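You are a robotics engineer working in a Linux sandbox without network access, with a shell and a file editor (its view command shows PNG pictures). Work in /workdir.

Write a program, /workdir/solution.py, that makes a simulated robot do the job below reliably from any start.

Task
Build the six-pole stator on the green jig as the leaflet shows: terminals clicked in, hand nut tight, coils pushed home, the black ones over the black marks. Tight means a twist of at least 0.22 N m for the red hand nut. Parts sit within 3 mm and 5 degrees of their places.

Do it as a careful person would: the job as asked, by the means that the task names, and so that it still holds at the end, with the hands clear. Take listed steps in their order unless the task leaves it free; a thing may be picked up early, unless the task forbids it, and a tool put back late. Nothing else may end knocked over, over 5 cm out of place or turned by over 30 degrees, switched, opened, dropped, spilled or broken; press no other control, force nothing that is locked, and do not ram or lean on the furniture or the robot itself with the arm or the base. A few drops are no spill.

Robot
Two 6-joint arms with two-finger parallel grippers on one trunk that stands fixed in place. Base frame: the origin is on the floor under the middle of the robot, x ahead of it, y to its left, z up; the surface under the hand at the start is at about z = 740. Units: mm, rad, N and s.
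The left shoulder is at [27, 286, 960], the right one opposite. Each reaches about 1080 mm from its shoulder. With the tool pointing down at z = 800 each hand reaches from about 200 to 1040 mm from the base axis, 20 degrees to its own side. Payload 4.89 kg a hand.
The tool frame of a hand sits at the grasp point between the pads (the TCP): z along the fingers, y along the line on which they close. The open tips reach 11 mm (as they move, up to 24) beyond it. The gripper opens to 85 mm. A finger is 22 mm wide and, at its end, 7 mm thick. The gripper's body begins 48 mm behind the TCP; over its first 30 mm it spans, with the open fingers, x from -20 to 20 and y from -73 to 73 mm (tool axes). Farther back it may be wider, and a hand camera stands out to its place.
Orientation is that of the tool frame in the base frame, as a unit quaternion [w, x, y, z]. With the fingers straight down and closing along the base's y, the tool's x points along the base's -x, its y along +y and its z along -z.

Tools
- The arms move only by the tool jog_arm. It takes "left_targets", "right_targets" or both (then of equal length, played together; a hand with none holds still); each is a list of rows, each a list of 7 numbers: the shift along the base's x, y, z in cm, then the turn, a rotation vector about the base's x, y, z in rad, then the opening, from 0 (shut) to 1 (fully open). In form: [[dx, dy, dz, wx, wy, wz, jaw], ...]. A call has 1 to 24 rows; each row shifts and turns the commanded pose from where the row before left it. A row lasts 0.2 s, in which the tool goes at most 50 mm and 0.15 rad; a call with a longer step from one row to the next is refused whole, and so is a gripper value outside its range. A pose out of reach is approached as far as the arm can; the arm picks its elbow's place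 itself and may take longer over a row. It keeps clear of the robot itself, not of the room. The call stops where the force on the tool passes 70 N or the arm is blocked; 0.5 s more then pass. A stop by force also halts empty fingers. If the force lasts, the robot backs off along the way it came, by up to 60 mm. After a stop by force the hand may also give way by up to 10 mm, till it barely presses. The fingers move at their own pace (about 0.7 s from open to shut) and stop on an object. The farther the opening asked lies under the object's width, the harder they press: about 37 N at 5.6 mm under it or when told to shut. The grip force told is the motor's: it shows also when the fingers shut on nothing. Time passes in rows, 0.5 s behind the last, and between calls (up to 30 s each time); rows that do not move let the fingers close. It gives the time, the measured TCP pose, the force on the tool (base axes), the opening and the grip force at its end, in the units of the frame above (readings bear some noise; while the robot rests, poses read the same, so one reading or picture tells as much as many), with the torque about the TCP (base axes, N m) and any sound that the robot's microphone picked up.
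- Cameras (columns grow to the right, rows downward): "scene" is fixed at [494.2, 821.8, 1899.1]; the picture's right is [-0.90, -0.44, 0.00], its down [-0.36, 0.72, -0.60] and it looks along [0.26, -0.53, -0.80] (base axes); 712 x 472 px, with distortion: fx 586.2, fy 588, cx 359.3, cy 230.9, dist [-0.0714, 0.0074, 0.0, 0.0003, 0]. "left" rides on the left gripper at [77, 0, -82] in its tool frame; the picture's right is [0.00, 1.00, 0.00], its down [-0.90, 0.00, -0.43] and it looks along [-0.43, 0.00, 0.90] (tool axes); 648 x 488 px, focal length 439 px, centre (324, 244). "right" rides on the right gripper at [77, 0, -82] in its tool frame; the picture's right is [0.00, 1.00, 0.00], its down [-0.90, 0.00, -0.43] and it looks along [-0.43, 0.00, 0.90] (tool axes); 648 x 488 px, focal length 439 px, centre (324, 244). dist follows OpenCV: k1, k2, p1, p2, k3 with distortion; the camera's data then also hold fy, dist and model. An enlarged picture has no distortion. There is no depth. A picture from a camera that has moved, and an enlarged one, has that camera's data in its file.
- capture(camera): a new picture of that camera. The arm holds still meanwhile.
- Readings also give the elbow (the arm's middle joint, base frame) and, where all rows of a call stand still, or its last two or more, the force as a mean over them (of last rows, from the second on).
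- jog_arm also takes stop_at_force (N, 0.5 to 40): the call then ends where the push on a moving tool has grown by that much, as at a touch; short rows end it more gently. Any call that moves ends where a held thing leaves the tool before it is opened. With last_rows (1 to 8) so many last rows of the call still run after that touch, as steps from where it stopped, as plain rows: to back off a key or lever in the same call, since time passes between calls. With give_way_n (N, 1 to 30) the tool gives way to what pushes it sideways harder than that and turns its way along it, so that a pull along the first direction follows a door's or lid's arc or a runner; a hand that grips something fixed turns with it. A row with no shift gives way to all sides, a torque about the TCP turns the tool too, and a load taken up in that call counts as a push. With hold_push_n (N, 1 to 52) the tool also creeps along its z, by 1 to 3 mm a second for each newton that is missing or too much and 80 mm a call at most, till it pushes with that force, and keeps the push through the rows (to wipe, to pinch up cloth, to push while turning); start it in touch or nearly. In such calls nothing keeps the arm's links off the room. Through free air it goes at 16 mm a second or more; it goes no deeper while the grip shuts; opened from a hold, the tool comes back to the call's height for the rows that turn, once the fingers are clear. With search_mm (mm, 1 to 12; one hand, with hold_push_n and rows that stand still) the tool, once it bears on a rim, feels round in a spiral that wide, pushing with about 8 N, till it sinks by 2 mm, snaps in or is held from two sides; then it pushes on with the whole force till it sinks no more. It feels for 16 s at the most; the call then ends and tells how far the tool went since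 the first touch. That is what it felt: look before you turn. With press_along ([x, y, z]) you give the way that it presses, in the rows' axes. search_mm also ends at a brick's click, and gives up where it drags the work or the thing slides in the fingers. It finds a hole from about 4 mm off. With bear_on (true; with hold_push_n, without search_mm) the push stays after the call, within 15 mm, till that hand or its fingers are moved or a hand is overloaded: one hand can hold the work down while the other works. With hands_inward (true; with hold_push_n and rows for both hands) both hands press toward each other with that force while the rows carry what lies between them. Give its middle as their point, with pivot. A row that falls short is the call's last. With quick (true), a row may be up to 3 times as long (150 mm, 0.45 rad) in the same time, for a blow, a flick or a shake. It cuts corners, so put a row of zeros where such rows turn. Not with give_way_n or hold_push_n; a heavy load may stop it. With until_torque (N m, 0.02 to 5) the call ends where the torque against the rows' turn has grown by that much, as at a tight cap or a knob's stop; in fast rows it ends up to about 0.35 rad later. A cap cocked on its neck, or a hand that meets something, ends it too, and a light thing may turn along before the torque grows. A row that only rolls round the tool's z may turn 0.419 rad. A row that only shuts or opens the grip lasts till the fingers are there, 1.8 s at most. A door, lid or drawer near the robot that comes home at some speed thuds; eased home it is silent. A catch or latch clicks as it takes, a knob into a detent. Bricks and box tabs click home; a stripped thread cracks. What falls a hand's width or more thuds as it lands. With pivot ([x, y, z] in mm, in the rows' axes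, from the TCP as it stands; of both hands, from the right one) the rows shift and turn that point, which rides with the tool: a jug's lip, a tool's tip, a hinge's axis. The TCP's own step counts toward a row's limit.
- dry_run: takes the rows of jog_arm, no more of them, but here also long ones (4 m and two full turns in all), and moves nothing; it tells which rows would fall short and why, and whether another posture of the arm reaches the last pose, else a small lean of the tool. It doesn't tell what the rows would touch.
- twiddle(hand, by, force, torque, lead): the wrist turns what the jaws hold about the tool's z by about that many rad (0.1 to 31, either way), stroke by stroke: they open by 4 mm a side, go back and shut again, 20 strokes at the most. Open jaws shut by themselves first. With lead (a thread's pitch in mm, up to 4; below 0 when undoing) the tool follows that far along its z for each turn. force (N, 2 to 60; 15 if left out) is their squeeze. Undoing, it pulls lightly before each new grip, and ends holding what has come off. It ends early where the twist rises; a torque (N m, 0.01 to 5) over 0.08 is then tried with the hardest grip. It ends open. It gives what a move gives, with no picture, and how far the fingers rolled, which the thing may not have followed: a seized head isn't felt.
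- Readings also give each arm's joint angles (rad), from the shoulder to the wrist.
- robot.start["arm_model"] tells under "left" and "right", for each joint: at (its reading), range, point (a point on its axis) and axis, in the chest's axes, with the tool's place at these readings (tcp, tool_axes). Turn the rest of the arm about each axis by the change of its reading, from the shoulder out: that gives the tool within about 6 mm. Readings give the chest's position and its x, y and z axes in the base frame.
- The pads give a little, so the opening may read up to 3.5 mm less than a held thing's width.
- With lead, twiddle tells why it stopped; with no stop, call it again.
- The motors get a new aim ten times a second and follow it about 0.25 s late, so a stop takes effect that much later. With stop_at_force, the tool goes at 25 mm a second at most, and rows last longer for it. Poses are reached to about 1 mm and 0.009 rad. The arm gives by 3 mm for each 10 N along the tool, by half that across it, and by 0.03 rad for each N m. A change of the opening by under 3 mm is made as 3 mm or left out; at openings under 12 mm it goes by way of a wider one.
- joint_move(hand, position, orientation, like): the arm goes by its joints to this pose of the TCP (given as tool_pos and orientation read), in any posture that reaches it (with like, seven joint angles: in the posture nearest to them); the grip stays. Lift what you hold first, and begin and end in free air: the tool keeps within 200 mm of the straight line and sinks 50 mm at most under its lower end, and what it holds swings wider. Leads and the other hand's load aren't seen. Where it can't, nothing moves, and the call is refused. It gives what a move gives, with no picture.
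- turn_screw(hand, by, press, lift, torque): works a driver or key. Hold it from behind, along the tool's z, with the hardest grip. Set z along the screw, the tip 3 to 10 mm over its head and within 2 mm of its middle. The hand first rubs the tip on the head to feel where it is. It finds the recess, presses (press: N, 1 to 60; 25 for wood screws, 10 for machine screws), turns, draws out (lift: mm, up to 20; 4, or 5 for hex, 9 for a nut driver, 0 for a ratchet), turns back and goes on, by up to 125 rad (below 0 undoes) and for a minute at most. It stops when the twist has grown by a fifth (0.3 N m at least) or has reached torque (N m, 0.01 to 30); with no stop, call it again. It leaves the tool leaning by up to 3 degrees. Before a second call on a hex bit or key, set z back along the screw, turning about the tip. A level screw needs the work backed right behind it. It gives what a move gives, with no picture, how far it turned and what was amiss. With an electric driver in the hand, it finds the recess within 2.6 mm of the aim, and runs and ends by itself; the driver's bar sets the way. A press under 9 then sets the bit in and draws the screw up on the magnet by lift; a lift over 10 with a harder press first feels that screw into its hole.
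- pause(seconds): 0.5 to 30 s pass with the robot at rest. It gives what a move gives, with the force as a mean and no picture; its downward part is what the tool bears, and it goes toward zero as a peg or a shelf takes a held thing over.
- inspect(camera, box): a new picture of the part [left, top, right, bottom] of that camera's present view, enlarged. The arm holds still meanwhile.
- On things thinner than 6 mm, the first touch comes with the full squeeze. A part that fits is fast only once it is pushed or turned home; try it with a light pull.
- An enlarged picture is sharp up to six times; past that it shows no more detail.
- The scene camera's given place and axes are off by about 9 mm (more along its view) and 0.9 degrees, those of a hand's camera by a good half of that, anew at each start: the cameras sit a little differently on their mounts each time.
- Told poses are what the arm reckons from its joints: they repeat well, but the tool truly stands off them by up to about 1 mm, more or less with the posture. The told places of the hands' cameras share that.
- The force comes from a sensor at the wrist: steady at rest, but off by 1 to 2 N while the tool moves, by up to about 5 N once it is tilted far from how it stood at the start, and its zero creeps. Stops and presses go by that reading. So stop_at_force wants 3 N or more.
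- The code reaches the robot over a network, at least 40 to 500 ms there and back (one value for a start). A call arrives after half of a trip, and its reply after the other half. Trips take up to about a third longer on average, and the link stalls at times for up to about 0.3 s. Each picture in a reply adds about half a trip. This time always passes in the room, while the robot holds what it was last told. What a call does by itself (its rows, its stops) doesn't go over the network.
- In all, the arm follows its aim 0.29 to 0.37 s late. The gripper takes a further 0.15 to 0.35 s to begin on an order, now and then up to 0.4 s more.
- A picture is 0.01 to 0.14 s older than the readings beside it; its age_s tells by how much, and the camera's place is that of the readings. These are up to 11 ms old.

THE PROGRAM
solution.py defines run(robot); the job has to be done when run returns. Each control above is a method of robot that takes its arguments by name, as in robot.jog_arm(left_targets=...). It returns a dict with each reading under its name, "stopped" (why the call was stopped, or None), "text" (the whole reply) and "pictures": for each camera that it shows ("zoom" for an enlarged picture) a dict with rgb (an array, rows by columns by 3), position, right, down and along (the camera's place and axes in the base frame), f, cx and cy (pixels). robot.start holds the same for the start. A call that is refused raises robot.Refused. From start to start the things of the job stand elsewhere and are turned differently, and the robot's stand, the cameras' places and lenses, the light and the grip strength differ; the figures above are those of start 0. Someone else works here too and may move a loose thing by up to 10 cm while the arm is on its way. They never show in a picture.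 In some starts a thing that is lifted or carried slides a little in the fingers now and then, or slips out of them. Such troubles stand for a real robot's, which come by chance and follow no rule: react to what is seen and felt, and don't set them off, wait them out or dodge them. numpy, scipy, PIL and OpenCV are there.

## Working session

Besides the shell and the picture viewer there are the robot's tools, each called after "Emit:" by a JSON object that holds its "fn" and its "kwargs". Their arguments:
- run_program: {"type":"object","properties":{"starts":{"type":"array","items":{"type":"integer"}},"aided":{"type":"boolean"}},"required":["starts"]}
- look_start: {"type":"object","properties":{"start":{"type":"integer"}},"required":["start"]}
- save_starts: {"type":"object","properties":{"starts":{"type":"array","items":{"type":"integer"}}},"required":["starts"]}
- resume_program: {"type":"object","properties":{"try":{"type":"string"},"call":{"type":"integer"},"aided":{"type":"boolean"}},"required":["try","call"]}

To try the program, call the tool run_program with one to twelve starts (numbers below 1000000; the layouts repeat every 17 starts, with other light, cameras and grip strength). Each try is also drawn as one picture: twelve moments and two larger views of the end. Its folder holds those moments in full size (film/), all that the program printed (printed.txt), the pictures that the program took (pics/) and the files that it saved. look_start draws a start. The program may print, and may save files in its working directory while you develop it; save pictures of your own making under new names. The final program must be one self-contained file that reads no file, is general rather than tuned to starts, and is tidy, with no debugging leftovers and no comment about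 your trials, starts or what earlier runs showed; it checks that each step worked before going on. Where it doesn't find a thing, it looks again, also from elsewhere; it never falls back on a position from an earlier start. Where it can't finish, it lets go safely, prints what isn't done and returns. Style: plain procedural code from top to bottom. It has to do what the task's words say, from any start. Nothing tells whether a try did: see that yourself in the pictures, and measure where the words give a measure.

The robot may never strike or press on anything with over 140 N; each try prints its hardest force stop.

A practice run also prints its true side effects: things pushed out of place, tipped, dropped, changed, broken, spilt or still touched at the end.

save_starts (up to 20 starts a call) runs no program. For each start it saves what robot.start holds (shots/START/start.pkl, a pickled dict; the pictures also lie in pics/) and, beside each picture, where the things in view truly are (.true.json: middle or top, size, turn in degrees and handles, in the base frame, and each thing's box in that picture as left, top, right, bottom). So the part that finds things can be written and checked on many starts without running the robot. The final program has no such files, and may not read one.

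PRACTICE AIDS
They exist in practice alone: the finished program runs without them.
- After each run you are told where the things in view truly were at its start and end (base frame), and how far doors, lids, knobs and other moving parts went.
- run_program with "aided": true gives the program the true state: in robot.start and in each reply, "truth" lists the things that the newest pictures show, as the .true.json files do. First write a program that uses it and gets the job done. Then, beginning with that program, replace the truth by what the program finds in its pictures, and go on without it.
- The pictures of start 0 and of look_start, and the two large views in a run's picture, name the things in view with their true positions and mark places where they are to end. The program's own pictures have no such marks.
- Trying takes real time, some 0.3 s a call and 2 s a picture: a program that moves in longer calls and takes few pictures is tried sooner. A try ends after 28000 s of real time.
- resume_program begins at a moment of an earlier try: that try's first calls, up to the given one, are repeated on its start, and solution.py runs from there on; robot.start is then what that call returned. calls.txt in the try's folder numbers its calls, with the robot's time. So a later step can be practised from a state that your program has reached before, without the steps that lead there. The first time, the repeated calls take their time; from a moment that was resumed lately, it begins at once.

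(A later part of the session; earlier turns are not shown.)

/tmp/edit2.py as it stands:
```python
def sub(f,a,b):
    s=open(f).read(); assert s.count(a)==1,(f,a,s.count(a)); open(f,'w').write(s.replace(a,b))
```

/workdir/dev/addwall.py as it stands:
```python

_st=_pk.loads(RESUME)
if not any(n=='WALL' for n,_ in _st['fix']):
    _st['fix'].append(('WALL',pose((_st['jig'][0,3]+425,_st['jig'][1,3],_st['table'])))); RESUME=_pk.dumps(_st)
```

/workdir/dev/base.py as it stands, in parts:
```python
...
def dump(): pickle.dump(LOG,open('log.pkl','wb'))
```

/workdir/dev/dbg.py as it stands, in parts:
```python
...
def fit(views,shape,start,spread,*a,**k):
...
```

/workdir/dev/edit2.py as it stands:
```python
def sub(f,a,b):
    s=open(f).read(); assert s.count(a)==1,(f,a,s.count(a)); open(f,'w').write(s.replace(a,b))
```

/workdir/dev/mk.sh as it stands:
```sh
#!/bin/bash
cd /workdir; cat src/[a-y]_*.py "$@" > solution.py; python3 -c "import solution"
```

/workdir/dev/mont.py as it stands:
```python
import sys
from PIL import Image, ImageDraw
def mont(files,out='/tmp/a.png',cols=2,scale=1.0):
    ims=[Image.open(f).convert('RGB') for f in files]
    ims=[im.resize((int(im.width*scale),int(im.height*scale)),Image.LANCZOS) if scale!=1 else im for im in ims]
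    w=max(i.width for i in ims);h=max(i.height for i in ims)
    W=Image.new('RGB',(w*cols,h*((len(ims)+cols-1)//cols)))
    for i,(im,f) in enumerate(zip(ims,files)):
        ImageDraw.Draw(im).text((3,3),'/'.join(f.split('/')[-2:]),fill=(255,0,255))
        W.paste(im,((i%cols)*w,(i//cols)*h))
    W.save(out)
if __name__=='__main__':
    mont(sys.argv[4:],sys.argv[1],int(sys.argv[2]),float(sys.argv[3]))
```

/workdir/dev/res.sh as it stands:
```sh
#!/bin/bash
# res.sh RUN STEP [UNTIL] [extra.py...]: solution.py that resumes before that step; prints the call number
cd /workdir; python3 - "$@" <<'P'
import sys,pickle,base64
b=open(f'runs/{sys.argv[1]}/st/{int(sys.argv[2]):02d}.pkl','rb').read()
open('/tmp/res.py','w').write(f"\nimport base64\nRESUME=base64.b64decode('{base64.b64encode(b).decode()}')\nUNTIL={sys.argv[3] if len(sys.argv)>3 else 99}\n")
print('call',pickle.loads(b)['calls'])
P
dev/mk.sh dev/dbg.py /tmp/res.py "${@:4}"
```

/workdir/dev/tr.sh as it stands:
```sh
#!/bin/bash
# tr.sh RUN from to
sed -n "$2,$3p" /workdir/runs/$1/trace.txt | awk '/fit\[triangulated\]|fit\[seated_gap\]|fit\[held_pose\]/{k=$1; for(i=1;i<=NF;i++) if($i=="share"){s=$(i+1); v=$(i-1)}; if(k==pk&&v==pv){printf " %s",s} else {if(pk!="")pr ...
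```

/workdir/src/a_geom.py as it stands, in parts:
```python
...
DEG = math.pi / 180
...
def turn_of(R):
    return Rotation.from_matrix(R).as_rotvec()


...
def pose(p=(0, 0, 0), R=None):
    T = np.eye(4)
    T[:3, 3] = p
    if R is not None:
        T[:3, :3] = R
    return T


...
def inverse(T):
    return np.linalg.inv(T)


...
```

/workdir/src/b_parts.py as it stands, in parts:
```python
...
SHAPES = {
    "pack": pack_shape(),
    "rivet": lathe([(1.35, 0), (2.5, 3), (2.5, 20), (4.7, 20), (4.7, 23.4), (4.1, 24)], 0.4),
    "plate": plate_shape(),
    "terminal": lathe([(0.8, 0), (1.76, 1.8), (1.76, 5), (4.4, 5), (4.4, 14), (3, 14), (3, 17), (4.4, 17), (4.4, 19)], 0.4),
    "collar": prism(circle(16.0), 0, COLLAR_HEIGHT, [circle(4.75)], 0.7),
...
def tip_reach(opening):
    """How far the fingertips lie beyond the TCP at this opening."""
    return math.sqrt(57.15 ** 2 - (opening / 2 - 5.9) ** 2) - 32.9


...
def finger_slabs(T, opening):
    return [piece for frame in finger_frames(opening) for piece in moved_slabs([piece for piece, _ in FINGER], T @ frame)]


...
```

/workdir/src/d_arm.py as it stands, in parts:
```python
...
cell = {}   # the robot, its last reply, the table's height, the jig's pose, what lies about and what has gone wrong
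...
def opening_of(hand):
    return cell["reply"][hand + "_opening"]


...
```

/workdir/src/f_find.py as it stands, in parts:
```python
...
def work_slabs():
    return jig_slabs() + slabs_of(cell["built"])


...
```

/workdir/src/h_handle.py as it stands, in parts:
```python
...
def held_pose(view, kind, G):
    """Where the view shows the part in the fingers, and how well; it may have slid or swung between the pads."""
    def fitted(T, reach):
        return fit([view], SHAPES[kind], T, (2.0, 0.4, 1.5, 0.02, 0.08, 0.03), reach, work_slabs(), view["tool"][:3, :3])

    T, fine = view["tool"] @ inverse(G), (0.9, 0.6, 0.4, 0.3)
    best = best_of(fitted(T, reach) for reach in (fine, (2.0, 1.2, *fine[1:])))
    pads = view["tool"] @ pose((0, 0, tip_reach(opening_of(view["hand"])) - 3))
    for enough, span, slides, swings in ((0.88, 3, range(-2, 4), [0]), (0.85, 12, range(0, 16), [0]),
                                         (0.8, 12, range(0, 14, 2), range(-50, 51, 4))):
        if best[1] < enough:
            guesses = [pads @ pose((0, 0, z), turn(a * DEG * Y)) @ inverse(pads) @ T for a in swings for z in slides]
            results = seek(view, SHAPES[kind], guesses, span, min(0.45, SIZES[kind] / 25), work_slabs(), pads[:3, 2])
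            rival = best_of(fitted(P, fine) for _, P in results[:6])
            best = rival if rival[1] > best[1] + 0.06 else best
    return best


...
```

```bash
cd /workdir; dev/tr.sh 027_start16 10 600 | cut -c1-170 | head -70; dev/res.sh 023_start1 9 10 dev/addwall.py
```

```text
#445 pause right {'seconds': 0.5} pos[428.5, -480.0, 1010.5] F[0.1, 0.7, -0.1] open 18.4 g0.0  
> do_step <step terminal [ -0. -21.  15.]> t=1204.3 call=445
 > examine <terminal [709.3  -7.4 762.6] up[-0. -0. -1.] s0.36 rise0.00> t=1217.1 call=451
   fit[triangulated] v5 0.47 0.75 0.52 0.92 0.63 0.55 0.67 0.76 0.66 0.61 0.44 0.71 0.42 0.43
 < examine <terminal [709.1  -6.9 757.2] up[0.02 0.   1.  ] s1.00 rise0.00> cpu7
 < best_move (<left w8.8 o21.8 c0.2 tilt1 tool[709.  -7. 783.] G[ 0.   0.  35.2]>, <left w8.8 o21.8 c0.0 tilt0 tool[650.  49. 831.] G[ 0.   0.  35.2]>) cpu0
 ! plan <terminal [709.1  -6.9 757.2] up[0.02 0.   1.  ] s1.00 rise0.00> rel [ 38. -56. -24.] build pl/0457.pkl
 > pick_up <terminal [709.1  -6.9 757.2] up[0.02 0.   1.  ] s1.00 rise0.00> <left w8.8 o21.8 c0.2 tilt1 tool[709.  -7. 783.] G[ 0.   0.  35.2]> t=1232.2 call=457
  #461 left {'sf': 5.0} pos[707.8, -6.9, 781.7] F[-0.1, 0.0, -0.1] open 21.7 g0.0  
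  #462 left {} pos[707.4, -7.1, 782.8] F[-1.3, -0.6, 1.8] open 8.7 g36.9  
  #463 left {'sf': 15.0} pos[708.4, -6.8, 811.9] F[0.2, 0.5, -0.9] open 8.7 g37.2  
 < pick_up True cpu0
   fit[held_pose] v7 0.53 0.52 0.70 0.67 0.67 0.58 0.60 0.56 0.61 0.59 0.61 0.61 0.56 0.66 0.60 0.59 0.62 0.56 0.61 0.40
    held v7 terminal 0.70 slid [-3.4 -0.7 -2.1] [-0.   1.4  0. ]
   < true_grip [-3.34  0.67 33.06] r[ -0.  178.6  -0. ] cpu1
   #466 left {'sf': 6.0} pos[645.9, 50.8, 837.4] F[0.1, -0.3, -0.2] open 8.7 g37.0  
   fit[held_pose] v8 0.65 0.65 0.67 0.65 0.70 0.61 0.61 0.55 0.65 0.61 0.72 0.61 0.71 0.75 0.64 0.64 0.59 0.55 0.65 0.68
   held v8 terminal 0.75 slid [-11.1   0.1  10.4] [ 0.4  1.2 -0.1]
   fit[seat_in] plate v8 share 0.86 moved [-0.99  0.06  0.36] [-0.  -0.   0.7]
   #468 left {'sf': 6.0} pos[633.2, 53.9, 848.3] F[0.3, 0.1, -0.5] open 8.7 g36.6  
   fit[held_pose] v9 0.69 0.69 0.64 0.65 0.69 0.69 0.66 0.69 0.46 0.41 0.55 0.60 0.45 0.58 0.65 0.65 0.63 0.63 0.63 0.66
   held v9 terminal 0.69 slid [-0.2 -0.   0.2] [-0.1 -0.1  0. ]
   fit[seat_in] plate v9 share 0.88 moved [-0.88  0.08  0.19] [-0.  -0.   0.4]
  < line_up [634.22  53.21 839.17] r[ 22.5 176.    0. ] cpu4
  #470 left {'sf': 26.0} pos[633.4, 53.5, 829.3] F[0.7, 0.2, 0.3] open 8.7 g37.1  
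 < slide_in True cpu4
 #471 left {} pos[633.4, 53.5, 829.4] F[0.8, -0.2, -0.3] open 21.7 g0.1  
   fit[seat_in] plate v10 share 0.96 moved [-1.11  0.13  0.38] [-0.  -0.   0.7]
   fit[seated_gap] v10 0.29 0.33 0.38 0.34
  < seated_gap None cpu0
   fit[seat_in] plate v11 share 0.97 moved [-0.94  0.01  0.89] [-0.  -0.   0.7]
   fit[seated_gap] v11 0.29 0.28 0.35 0.27
  < seated_gap None cpu0
   fit[seat_in] plate v12 share 0.89 moved [-0.69 -0.45  0.41] [ 0.  -0.   0.5]
   fit[seated_gap] v12 0.28 0.18 0.17 0.16
  < seated_gap None cpu0
   fit[seat_in] plate v13 share 0.96 moved [-1.13 -0.83  0.44] [ 0.  -0.   0.5]
   fit[seated_gap] v13 0.28 0.30 0.28 0.27
  < seated_gap None cpu0
   fit[seat_in] plate v14 share 0.96 moved [-0.13  0.3   0.96] [-0.   0.   0.6]
   fit[seated_gap] v14 0.24 0.28 0.26 0.28
  < seated_gap None cpu0
 < finish False cpu1
 > search terminal [670.85  49.04 781.11] t=1308.5 call=484
  > stray_on_work terminal t=1308.5 call=484
   strays 15 [array([-122.,   17.,  -36.]), array([-117.,   16.,  -36.])]
   > examine <terminal [548.7  66.4 745.4] up[-0.6  0.8 -0. ] s0.00 rise0.00> t=1327.0 call=491
   fit[triangulated] v20 0.78 0.91 0.77 0.91 0.79
   < examine <terminal [548.8  66.8 745.5] up[ 1.  0. -0.] s1.00 rise0.14> cpu3
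  < stray_on_work <terminal [548.8  66.8 745.5] up[ 1.  0. -0.] s1.00 rise0.14> cpu15
 < search <terminal [548.8  66.8 745.5] up[ 1.  0. -0.] s1.00 rise0.14> cpu15
 < best_handover (<right w8.8 o21.8 c0.1 tilt0 tool[538.  69. 766.] G[-20.6   0.   -1.8]>, <None w8.8 oNone c0.0 tilt45 tool[501.  25. 876.] G[ 0.   0.  35.2]>, <left w8.
 > pick_up <terminal [548.8  66.8 745.5] up[ 1.  0. -0.] s1.00 rise0.14> <right w8.8 o21.8 c0.1 tilt0 tool[538.  69. 766.] G[-20.6   0.   -1.8]> t=1349.4 call=496
  #500 right {'sf': 5.0} pos[537.2, 70.1, 765.2] F[-0.4, 0.8, 0.0] open 22.0 g0.1  
  #501 right {} pos[537.2, 70.1, 765.2] F[-0.2, 0.7, -0.1] open 8.7 g36.9  
  #502 right {'sf': 15.0} pos[537.2, 70.2, 795.1] F[-0.5, 0.2, -0.8] open 8.7 g36.3  
 < pick_up True cpu0
 > hand_over terminal <right w8.8 o21.8 c0.1 tilt0 tool[538.  69. 766.] G[-20.6   0.   -1.8]> <None w8.8 oNone c0.0 tilt45 tool[501.  25. 876.] G[ 0.   0.  35.2]> <left w
   fit[held_pose] v22 0.83 0.81 0.83 0.83 0.80 0.82 0.76 0.78 0.76 0.75 0.82 0.80 0.71 0.61
   held v22 terminal 0.83 slid [-0.8 -0.1 -0.8] [ 0.   1.7 -0.4]
  < true_grip [-19.8    0.11  -2.62] r[ 0.3 88.3  0.3] cpu1
  #507 left {} pos[496.9, 71.0, 913.9] F[-1.2, 1.5, 1.2] open 20.7 g0.0  
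  fit[hand_over] terminal v23 share 0.89 moved [0.23 0.   0.32] [ 0.1 -0.4  0.4]
  fit[hand_over] terminal v23 share 0.89 moved [-0.06  0.    0.32] [ 0.1 -0.4  0.4]
  fit[hand_over] terminal v24 share 0.89 moved [0.12 0.01 0.22] [ 0.1 -0.1  0.1]
  fit[hand_over] terminal v24 share 0.90 moved [-0.17  0.01  0.21] [ 0.1 -0.2  0.1]
  #512 left {'sf': 5.0} pos[498.7, 26.1, 875.1] F[-0.8, 1.3, 0.9] open 20.7 g0.1  
  #513 left {} pos[498.6, 26.2, 875.1] F[-0.9, 1.0, 1.3] open 8.7 g36.6  
  #514 right {} pos[499.9, -16.2, 862.4] F[-2.5, 0.9, 0.7] open 18.4 g0.0  
 < hand_over True cpu1
call 521
```

```bash
cd /workdir; ls runs/027_start16/ov; python3 dev/mont.py /tmp/a.png 3 0.9 runs/027_start16/ov/{004,005,007,008,009,010}.jpg; ls runs/027_start16/pics | head -30
```

```text
004.jpg
005.jpg
007.jpg
008.jpg
009.jpg
010.jpg
011.jpg
012.jpg
013.jpg
014.jpg
019.jpg
020.jpg
022.jpg
023.jpg
024.jpg
025.jpg
026.jpg
027.jpg
028.jpg
496_zoom.json
496_zoom.png
497_left.json
497_left.png
498_right.json
498_right.png
501_left.json
501_left.png
503_left.json
503_left.png
506_left.json
506_left.png
509_right.json
509_right.png
510_zoom.json
510_zoom.png
512_zoom.json
512_zoom.png
515_zoom.json
515_zoom.png
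520_zoom.json
520_zoom.png
522_zoom.json
522_zoom.png
524_zoom.json
524_zoom.png
528_zoom.json
528_zoom.png
530_zoom.json
530_zoom.png
```

View /tmp/a.png

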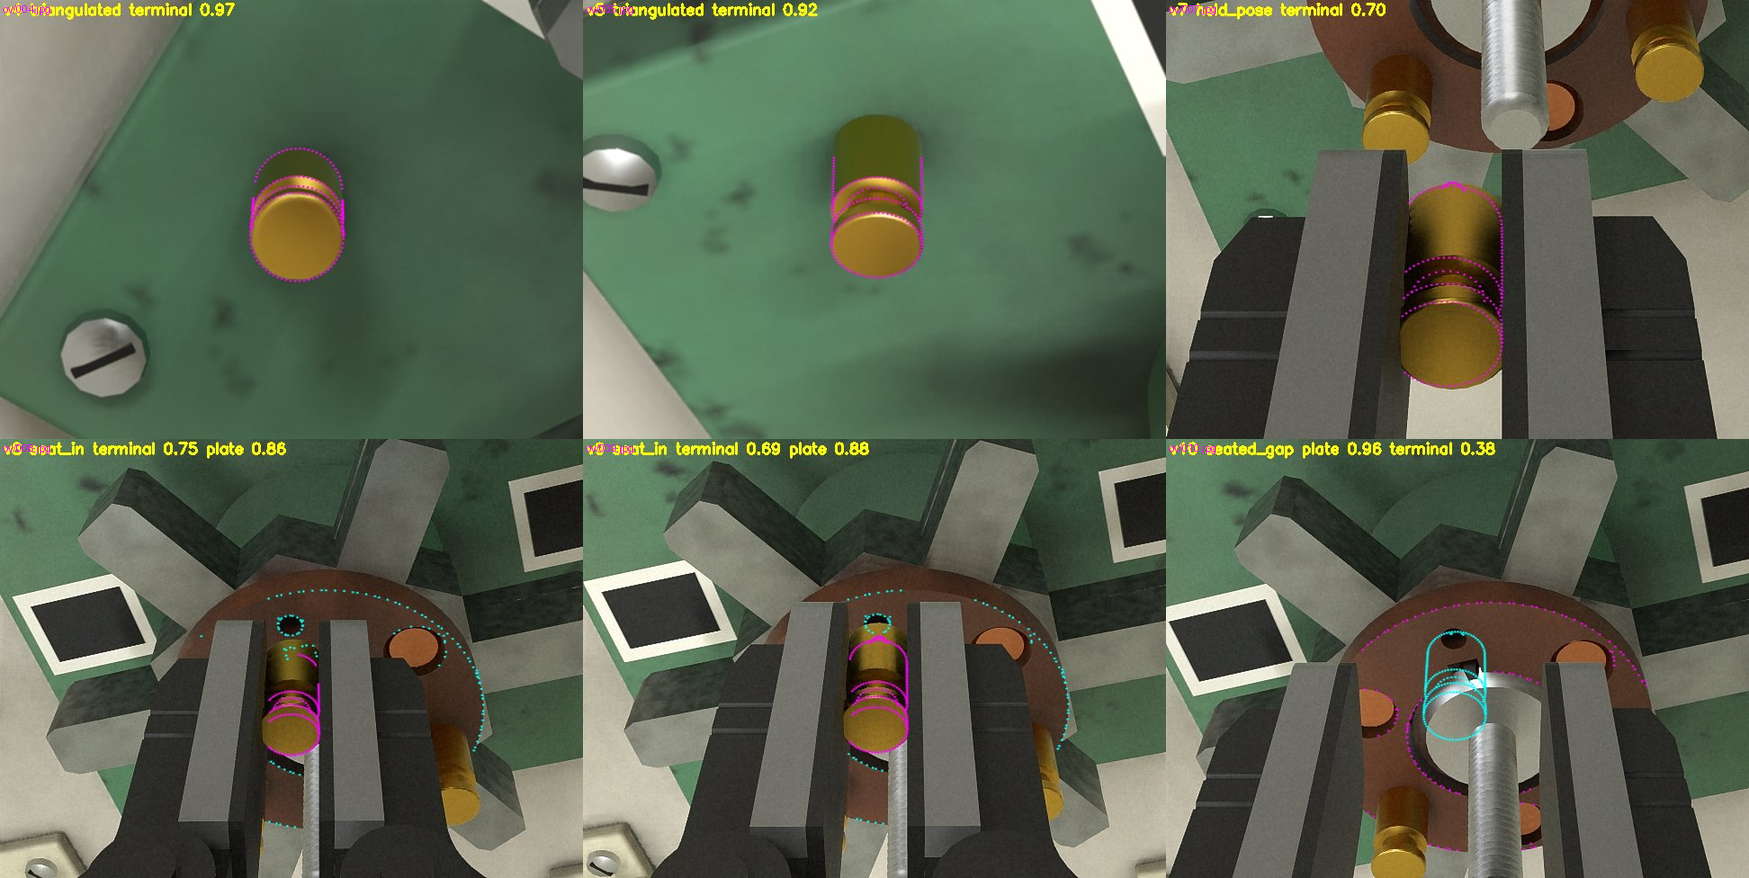

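```bash
cd /workdir; cat dev/t_held.py; ls runs/*/held/*.pkl | wc -l; ls runs/027_start16/held
```

```text
exec(open('/workdir/dev/lg.py').read())
import re
np.set_printoptions(precision=1,suppress=True,linewidth=170)
def samples():
    for d in sorted(glob.glob('/workdir/runs/015_start*/')):
        n=-1; seen=set(); run=d.split('/')[-2]
        for l in open(d+'trace.txt'):
            if '> do_step' in l: n+=1
            if '> pick_up' in l and 'coil' in l:
                p=np.array(re.search(r'G\[(.*?)\]',l)[1].split(),float); G=min(COIL_GRIPS,key=lambda g:np.linalg.norm(g['G'][:3,3]-p))['G']
            m=re.search(r'fit\[held_pose\] (.* coil) v(\d+) share (\S+)',l)
            if m and m[2] not in seen:
                seen.add(m[2]); yield run,n,m[1],int(m[2]),float(m[3]),G
res=[];ims=[]
for run,n,kind,i,old,G in samples():
    if old>float(sys.argv[1]): continue
    st=loadstate(f'/workdir/runs/{run}/st/{n:02d}.pkl'); v=viewof(run,i,26.9,st); cell['reply']={'left_opening':26.9}
    t=time.time(); T,share=held_pose(v,kind,G); D=inverse(v['tool'])@T@G
    print(run[4:],i,kind,f'{old:.2f}->{share:.2f}',D[:3,3],turn_of(D[:3,:3])/DEG,f'{time.time()-t:.1f}s')
    if share<0.8: ims.append(overlay(v,[(SHAPES[kind],T)],cover=work_slabs()))
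if ims: grid(ims[:9],'/tmp/a.png',3,0.7)
351
007.pkl
008.pkl
009.pkl
022.pkl
```

```bash
cd /workdir; cat > dev/t_held2.py <<'P'
exec(open('/workdir/dev/lg.py').read())
np.set_printoptions(precision=1,suppress=True,linewidth=170)
out={}
fs=sorted(glob.glob('/workdir/runs/*/held/*.pkl'))[int(sys.argv[2])::2]
for f in fs:
    d=pickle.load(open(f,'rb')); v=d['view']; v['fingers']=finger_slabs(v['tool'],d['opening'])
    cell.update(jig=d['jig'],table=d['table'],built=d['built'],reply={v['hand']+'_opening':d['opening']})
    T,share=held_pose(v,d['kind'],d['G']); D=inverse(v['tool'])@T@d['G']
    out[f]=(d['kind'],share,D[:3,3],turn_of(D[:3,:3])/DEG,T)
pickle.dump(out,open(f'/tmp/held_{sys.argv[1]}_{sys.argv[2]}.pkl','wb'))
P
time (python3 dev/t_held2.py old 0 & python3 dev/t_held2.py old 1; wait)
python3 - <<'P'
exec(open('/workdir/dev/edit2.py').read())
f='src/h_handle.py'
sub(f,'''    """Where the view shows the part in the fingers, and how well; it may have slid or swung between the pads."""
    def fitted(T, reach):
        return fit([view], SHAPES[kind], T, (2.0, 0.4, 1.5, 0.02, 0.08, 0.03), reach, work_slabs(), view["tool"][:3, :3])

    T, fine = view["tool"] @ inverse(G), (0.9, 0.6, 0.4, 0.3)
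''','''    """Where the view shows the part in the fingers, and how well; it may have slid or swung between the pads.

    One view tells little of the depth, so a pose counts less the farther it lies across the pads from the expected one.
    """
    def fitted(start, reach):
        P, share = fit([view], SHAPES[kind], start, (2.0, 0.4, 1.5, 0.02, 0.08, 0.03), reach, work_slabs(), view["tool"][:3, :3])
        return P, share - 0.012 * max(0.0, abs((inverse(view["tool"]) @ P @ inverse(T) @ pads)[0, 3]) - 2)

    T, fine = view["tool"] @ inverse(G), (0.9, 0.6, 0.4, 0.3)
    pads = view["tool"] @ pose((0, 0, tip_reach(opening_of(view["hand"])) - 3))
''')
sub(f,'''    pads = view["tool"] @ pose((0, 0, tip_reach(opening_of(view["hand"])) - 3))
    for enough, span, slides, swings in ((0.88, 3, range(-2, 4), [0]),''','''    for enough, span, slides, swings in ((0.88, 3, range(-6, 4), [0]),''')
P
time (python3 dev/t_held2.py new 0 & python3 dev/t_held2.py new 1; wait)
cat > dev/cmp_held.py <<'P'
import pickle,numpy as np
np.set_printoptions(precision=1,suppress=True)
L=lambda n:{**pickle.load(open(f'/tmp/held_{n}_0.pkl','rb')),**pickle.load(open(f'/tmp/held_{n}_1.pkl','rb'))}
a,b=L('old'),L('new')
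for f in sorted(a):
    if np.abs(a[f][2]-b[f][2]).max()>0.6 or abs(a[f][2][0])>3: print(f[14:],a[f][0],f'{a[f][1]:.2f}',a[f][2],a[f][3],'->',f'{b[f][1]:.2f}',b[f][2],b[f][3])
P
python3 dev/cmp_held.py
```

```text
016_start2/held/080.pkl rivet 0.96 [-1.  -0.8  0.7] [-2.1  0.1 -0. ] -> 0.87 [-0.4 -0.7 -0.3] [-1.8  0.8  0. ]
016_start6/held/134.pkl terminal 0.87 [10.4  0.   7.8] [  0.1 -41.8   0.1] -> 0.80 [-0.3  0.1  0.3] [ 0.2  0.  -0. ]
017_start12/held/236.pkl copper coil 0.95 [ 3.4  0.2 11.9] [ 1.5 -9.1 -0.3] -> 0.95 [ 3.4  0.2 11.9] [ 1.5 -9.1 -0.3]
017_start14/held/261.pkl terminal 0.81 [-1.   0.  -0.9] [0.  2.4 0.3] -> 0.88 [ 1.2  0.1 -2.9] [0.  1.4 0. ]
023_start4/held/245.pkl terminal 0.78 [-5.1  2.4 -0.2] [ 0.1  0.  -1.2] -> 0.76 [-2.6  2.7 -4. ] [ 0.4  0.  -1.4]
027_start16/held/007.pkl terminal 0.70 [-3.4 -0.7 -2.1] [-0.   1.4  0. ] -> 0.82 [-1.2  0.1 -4.7] [ 0.2  1.6 -0. ]
027_start16/held/008.pkl terminal 0.75 [-11.1   0.1  10.4] [ 0.4  1.2 -0.1] -> 0.65 [ 0.2  0.1 -0.2] [0.3 0.1 0. ]
real	1m8.418s
user	2m9.851s
sys	0m0.897s

real	0m55.881s
user	1m50.134s
sys	0m0.516s
```

```bash
cd /workdir && ls && ls dev src && wc -l src/*.py && cat dev/mk.sh
```

```text
dev
pics
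runs
shots
solution.py
src
start0
dev:
addwall.py
base.py
cmp_held.py
col.py
col2.py
collect.py
dbg.py
drop.py
e1.py
e2.py
e3.py
edit2.py
lg.py
m_he.py
m_he2.py
m_jig.py
m_leaf.py
m_parts.py
m_rack.py
meas.py
mk.sh
mont.py
old
poses
res.sh
sum.py
t_ex.py
t_find.py
t_flip.py
t_held.py
t_held2.py
t_n2.py
t_nudge.py
t_pl.py
t_plan.py
t_rests.py
t_samples.py
t_stray.py
t_stray2.py
t_wall.py
t_wall2.py
tr.sh
x_jam.py
x_reach.py

src:
a_geom.py
b_parts.py
c_fit.py
d_arm.py
e_survey.py
f_find.py
g_plan.py
h_handle.py
i_build.py
   238 src/a_geom.py
   155 src/b_parts.py
   172 src/c_fit.py
   205 src/d_arm.py
   107 src/e_survey.py
   539 src/f_find.py
   283 src/g_plan.py
   182 src/h_handle.py
   304 src/i_build.py
  2185 total
#!/bin/bash
cd /workdir; cat src/[a-y]_*.py "$@" > solution.py; python3 -c "import solution"
```

```bash
cd /workdir && cat src/i_build.py
```

```text
# ----------------------------------------------------------------------------
# Building. A step gives a part's seat in the jig's frame, the way in the seat's
# frame from which it comes, and at what distances it is let go and first meets
# the work.
# ----------------------------------------------------------------------------

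NUT_TORQUE = 0.3


def steps():
    def step(kind, seat, release, entry, way=Z):
        return dict(kind=kind, seat=seat, release=release, entry=entry, way=way)

    return ([step("pack", pose(k * PACK_HEIGHT * Z), 2.0, MANDREL_TOP - k * PACK_HEIGHT) for k in range(3)]
            + [step("rivet", pose(hole + (STACK_TOP - 20) * Z), 9.0, 20.0) for hole in RIVET_HOLES]
            + [step("plate", pose(STACK_TOP * Z), 0.0, MANDREL_TOP - STACK_TOP)]
            + [step("terminal", pose(hole + (PLATE_TOP - 5) * Z), 0.0, 5.0) for hole in TERMINAL_HOLES]
            + [step("collar", pose(PLATE_TOP * Z), 6.0, STUD_TOP - PLATE_TOP),
               step("nut", pose(COLLAR_TOP * Z), STUD_TOP - COLLAR_TOP - 2, STUD_TOP - COLLAR_TOP)]
            + [step("copper coil" if angle % 180 else "black coil", spin(angle * DEG) @ pose((38, 0, STACK_TOP / 2)), 7.0, 25.0, X)
               for angle in (0, 180, 60, 120, 240, 300)])


def seat_in(view, step, cover):
    """The step's seat as this view shows the work that is to take the part."""
    taker = {"rivet": "pack", "terminal": "plate", "black coil": "pack", "copper coil": "pack"}.get(step["kind"])
    base = [part for part in cell["built"] if part["kind"] == taker][-1:]
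    shape, T = (SHAPES[taker], base[0]["T"]) if base else (JIG, cell["jig"])
    cover = cover + slabs_of([part for part in cell["built"] if not base or part is not base[0]])
    cover += jig_slabs() if base else []
    found, share = fit([view], shape, T, (1.0, 1.0, 0.5, 0.002, 0.002, 0.02 if base else 0.005), (1.6, 1.0, 0.6, 0.4, 0.3), cover)
    return (found @ inverse(T) if share > 0.4 else np.eye(4)) @ cell["jig"] @ step["seat"]


def line_up(step, hold):
    """Brings the part just before its seat, by looking at both. Returns the tool's pose for the seated part."""
    hand, kind = hold["hand"], step["kind"]
    variant = pose(-step["way"] * step["release"]) @ inverse(cell["jig"] @ step["seat"]) @ hold["T"]
    before = pose(step["way"] * (step["entry"] + 4.0))
    seat, G = cell["jig"] @ step["seat"], hold["grip"]["G"]
    arrived = travel(hand, lifted(seat @ before @ variant @ G))
    G = true_grip(hold, kind) if arrived and holding(hold) else None
    if G is None:
        return None
    sync(hand)
    for attempt in range(4):
        target = seat @ before @ variant @ G
        if not reachable(hand, target, 0.995):
            return None
        rise = max(0.0, arms[hand]["aim"][2, 3] - target[2, 3]) if attempt == 0 else 0.0
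        if feel_to(hand, [shifted(target, rise * Z), target], 6.0, 5.0) > 3.0 or not holding(hold):
            return None
        view = look(hand, place(seat, MIDDLES[kind] + step["way"] * step["entry"] * 0.7), max(SIZES[kind] + 12, 34))
        T, share = held_pose(view, kind, G)
        if share < 0.45:
            return None
        G = inverse(T) @ view["tool"]
        seat = seat_in(view, step, slabs_of([dict(kind=kind, T=T)]))
        sync(hand)
        miss = inverse(seat @ before @ variant) @ T
        if np.linalg.norm(np.cross(miss[:3, 3], variant[:3, :3].T @ step["way"])) < 1.2 and gap(miss, np.eye(4))[1] < 2.5 * DEG:
            break
    return seat @ variant @ G


def way_of(step):
    return (cell["jig"] @ step["seat"])[:3, :3] @ step["way"]


def slide_in(step, hold):
    """Slides the held part on to where it can be let go; a tight coil firmly. Returns whether it got there."""
    hand, kind, way = hold["hand"], step["kind"], way_of(step)
    beyond, force = {"terminal": (9.0, 26.0), "plate": (2.0, 6.0), "nut": (4.0, 4.0)}.get(kind, (0.0, 8.0))
    for _ in range(3):
        seated = line_up(step, hold)
        if seated is None:
            return False
        goal = shifted(seated, way * (step["release"] - beyond))
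        short = feel_to(hand, [shifted(seated, way * (step["entry"] + 1.0)), goal], force, 1.2) - beyond
        if "coil" in kind and 1.5 <= short < 15.0 and holding(hold):
            short = feel_to(hand, [shifted(goal, -2 * way)], 34.0, 1.2) - 8.0
        if not holding(hold):
            return False
        if short < (2.5 if kind == "nut" else 1.5):
            return True
        jog(hand, [shifted(seated, way * (step["entry"] + 4.0))], step=4.0)
    return False


def seated_gap(hand, step):
    """How far the part is short of its seat and how askew, as the hand's camera sees it; None if it doesn't show there."""
    kind, nominal = step["kind"], cell["jig"] @ step["seat"]
    view = look(hand, place(nominal, MIDDLES[kind]), max(SIZES[kind] + 12, 34))
    seat = seat_in(view, step, slabs_of([dict(kind=kind, T=nominal)]))
    cover = slabs_of([part for part in cell["built"] if not np.allclose(part["T"], nominal)]) + jig_slabs()
    turns = spins(360) if kind != "nut" else [spin(a * DEG) for a in range(0, 60, 4)]
    guesses = [seat @ pose(step["way"] * d) @ S for d in np.arange(0, step["entry"], 1.5) for S in turns]
    spread = (*(0.3 + 1.2 * step["way"]), 0.02, 0.02, 0.03)
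    results = seek(view, SHAPES[kind], guesses, 0.3, 0.4, cover)[:3]
    T, share = best_of(fit([view], SHAPES[kind], T, spread, (1.0, 0.6, 0.4, 0.3), cover, seat[:3, :3])
                       for T in guesses[:1] + [T for _, T in results])
    short = (T - seat)[:3, 3] @ way_of(step)
    askew = math.acos(min(1.0, (T[:3, :3] @ step["way"]) @ (seat[:3, :3] @ step["way"])))
    return (short, askew) if share > 0.66 and short > -2.0 else None


def look_at_seat(hand, step):
    """Like seated_gap, from where this hand is, if one is given, and then from other sides until the part shows."""
    part = dict(kind=step["kind"], T=cell["jig"] @ step["seat"])
    seen = hand and seated_gap(hand, step)
    for hand, lean, swing in (("left", 0.1, 0.0), ("right", 0.1, 0.0), ("left", 0.4, 1.5), ("left", 0.4, -1.5)):
        T = None if seen else viewing_pose(hand, middle_of(part), 210, 0.0, lean, swing)
        if T is not None and travel(hand, T, FULL_OPENING):
            seen = seated_gap(hand, step)
    return seen


def twist(hand, sense):
    """Turns the nut on (1) or off (-1) until the turning ends by itself. Returns why it did, or ""."""
    arms[hand]["hold"] = None
    for _ in range(5):
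        take_in(cell["robot"].twiddle(hand=hand, by=31 * sense, lead=1.25 * sense, torque=NUT_TORQUE if sense > 0 else 1.0))
        sync(hand)
        arms[hand]["opening"] = opening_of(hand)
        if cell["reply"]["stopped"]:
            break
    return cell["reply"]["stopped"] or ""


def screw_on(step, hold):
    """Runs the nut down the stud and makes it tight. If it doesn't end up so, takes it off again and returns False."""
    tight = "torque asked" in twist(hold["hand"], 1)
    seen = tight and seated_gap(hold["hand"], step)
    if tight and (not seen or seen[0] < 2.0):
        return True
    twist(hold["hand"], -1)
    if lift(hold):
        cell["lead"] = None
    return False


def take_stance(stances, opening, back):
    """Takes a hand to this far back from the roomiest of these poses at the work. Returns both, or None twice."""
    fixed = surroundings()[0]
    options = [(clearance(fixed, place(T, gripper_points(opening)), 3.0) - 0.3 * abs(posture(hand, T)[1]) + (hand == "left"), hand, T)
               for hand in HANDS for T in stances if reachable(hand, T) and reachable(hand, shifted(T, back))]
    _, hand, T = max(options, key=lambda option: option[0], default=(0, None, None))
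    return (hand, T) if hand and travel(hand, shifted(T, back), opening) else (None, None)


def square_stack():
    """Pinches a pole of the loose stack, so that the packs lie flush when the nut clamps them."""
    stances = [cell["jig"] @ S @ pose((42, 0, tip_reach(11) - 2), DOWN) @ R for S in spins(60) for R in spins(180)]
    hand, T = take_stance(stances, 23.0, HOVER * Z)
    if hand:
        if feel_to(hand, [T], step=2.0) < 2.0:
            set_opening(hand, 4.0)
            set_opening(hand, 23.0)
        move_by(hand, HOVER * Z)
        sync(hand)


def press_home(step, short, harder=0.0):
    """Pushes a coil along its pole, with the fingers astride the pole, or another part down. Returns the hand or None."""
    kind, seat, way = step["kind"], cell["jig"] @ step["seat"], way_of(step)
    if "coil" in kind:
        opening, force, stances = 16.0, 32.0, [pose((21, 0, tip_reach(16) - 4), DOWN) @ S for S in spins(180)]
    else:
        top = POINTS[kind][:, 2].max()
        opening, force = {"pack": (62.0, 10.0), "plate": (38.0, 10.0), "collar": (14.0, 10.0), "rivet": (0.0, 12.0)}.get(kind, (0.0, 30.0))
        stances = [spin(a * DEG) @ pose((0, 0, top + tip_reach(opening)), DOWN) for a in range(30, 390, 60 if kind == "pack" else 30)]
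    hand, T = take_stance([seat @ G for G in stances], opening, way * (short + 6))
    if hand:
        feel_to(hand, [shifted(T, -way * (force + harder) * 0.5)], force + harder, 1.2)
        jog(hand, [shifted(T, way * 4)], step=1.5)
        move_by(hand, (HOVER + 10) * Z)
        sync(hand)
    return hand


def finish(step, hand, home=True):
    """Looks whether the part sits, and presses it if it doesn't, or isn't known to be home. Returns whether it sits."""
    kind = step["kind"]
    for pressed in range(3):
        seen = look_at_seat(hand, step)
        if not seen:
            return False
        short, askew = seen
        home = cell["snapped"] or pressed == 2 if kind == "terminal" else home or pressed
        lenient = pressed == 2 or kind in ("rivet", "nut")
        if home and short < (2.3 if lenient else 1.2) and askew < (4.5 if lenient else 2.5) * DEG:
            return True
        hand = pressed < 2 and kind != "nut" and press_home(step, max(short, 1.0 if home else 3.0), 8.0 * pressed)
        if not hand:
            return False


def seat_part(step, hold):
    """Brings the held part into its seat and makes it fast. Returns whether it sits."""
    hand, kind = hold["hand"], step["kind"]
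    if not slide_in(step, hold):
        if arms[hand]["hold"]:
            cell["failed"].append(hold["T"] @ hold["grip"]["G"])
            return False
        fell_in = kind != "nut" and math.dist(cell["lead"][:2], (cell["jig"] @ step["seat"])[:2, 3]) < 35
        return fell_in and finish(step, None, "coil" not in kind)
    cell["lead"] = cell["jig"][:3, 3]
    if kind == "nut" and not screw_on(step, hold):
        return False
    let_go(hold)
    if "coil" in kind:
        hand = press_home(step, step["release"] + 6) or hand
    return finish(step, hand)


def try_step(step):
    """Finds a part for the step and builds it in, or moves it to where that can be done. Returns whether it sits."""
    part = find_part(step["kind"])
    if part is None:
        return None
    use, how = plan(part, step)
    if use is None:
        part["share"] = 0.6
    elif use == "nudge":
        nudge(part, how)
    elif pick_up(part, how[0]):
        if use == "build":
            return (len(how) == 2 or hand_over(step["kind"], *how)) and seat_part(step, how[-1])
        set_down(step["kind"], how[1])
    return False


def do_step(step):
    """Tries the step anew after any mishap, as long as a part is to be found. Returns whether the part sits."""
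    cell.update(record=views_of_work(), failed=[], snapped=False)
    for _ in range(14):
        try:
            done = try_step(step)
        except cell["robot"].Refused:
            done = False
        free_hands(step["kind"])
        if done:
            cell["built"].append(dict(kind=step["kind"], T=cell["jig"] @ step["seat"], step=step))
            cell["lead"] = None
        if done or done is None:
            return bool(done)
    return False


def undo_step(sides):
    """Takes the last part off the work and sets it down with one of these sides up. Returns whether it is off."""
    part = dict(cell["built"].pop(), rise=0.0)
    cell["failed"] = []
    for _ in range(3):
        holds = best_shift(part, surroundings(), sides)
        if holds and pick_up(part, holds[0]):
            set_down(part["kind"], holds[1])
            free_hands(part["kind"])
            return True
        if not look_at_seat(None, part["step"]):
            return True
    cell["built"].append(part)
    return False


def build():
    """Does the steps in their order and checks the coils, which sit loosely, once more. Returns what isn't done.

    The plate looks the same from both sides. If the first terminal won't click, the plate is upside down: it is
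    taken off again and stood on its edge, leaning so that it comes to lie on its other face.
    """
    to_do, unclicked, turn_overs = steps(), [], 0
    while len(cell["built"]) < len(to_do):
        step = to_do[len(cell["built"])]
        if step["kind"] == "nut":
            square_stack()
        if not do_step(step):
            return unclicked + [step["kind"] for step in to_do[len(cell["built"]):]]
        if step["kind"] == "terminal" and not cell["snapped"]:
            if cell["built"][-2]["kind"] == "plate" and turn_overs < 3 and undo_step(SET_DOWN["terminal"]):
                undo_step([unit([0, side, -0.45]) for side in (1, -1)])
                turn_overs += 1
            else:
                unclicked.append("a terminal's click")
    loose = []
    for part in [part for part in cell["built"] if "coil" in part["kind"]]:
        if not finish(part["step"], None):
            cell["built"] = [other_part for other_part in cell["built"] if other_part is not part]
            loose += [] if do_step(part["step"]) else [part["kind"]]
    return unclicked + loose


def run(robot):
    set_up(robot)
    if locate_jig():
        survey()
        left_over = build()
        print("Not done: " + ", ".join(left_over) if left_over else "The stator is built.")
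    else:
        print("Nothing is done: the jig wasn't found.")
    for hand in HANDS:
        park(hand)
```

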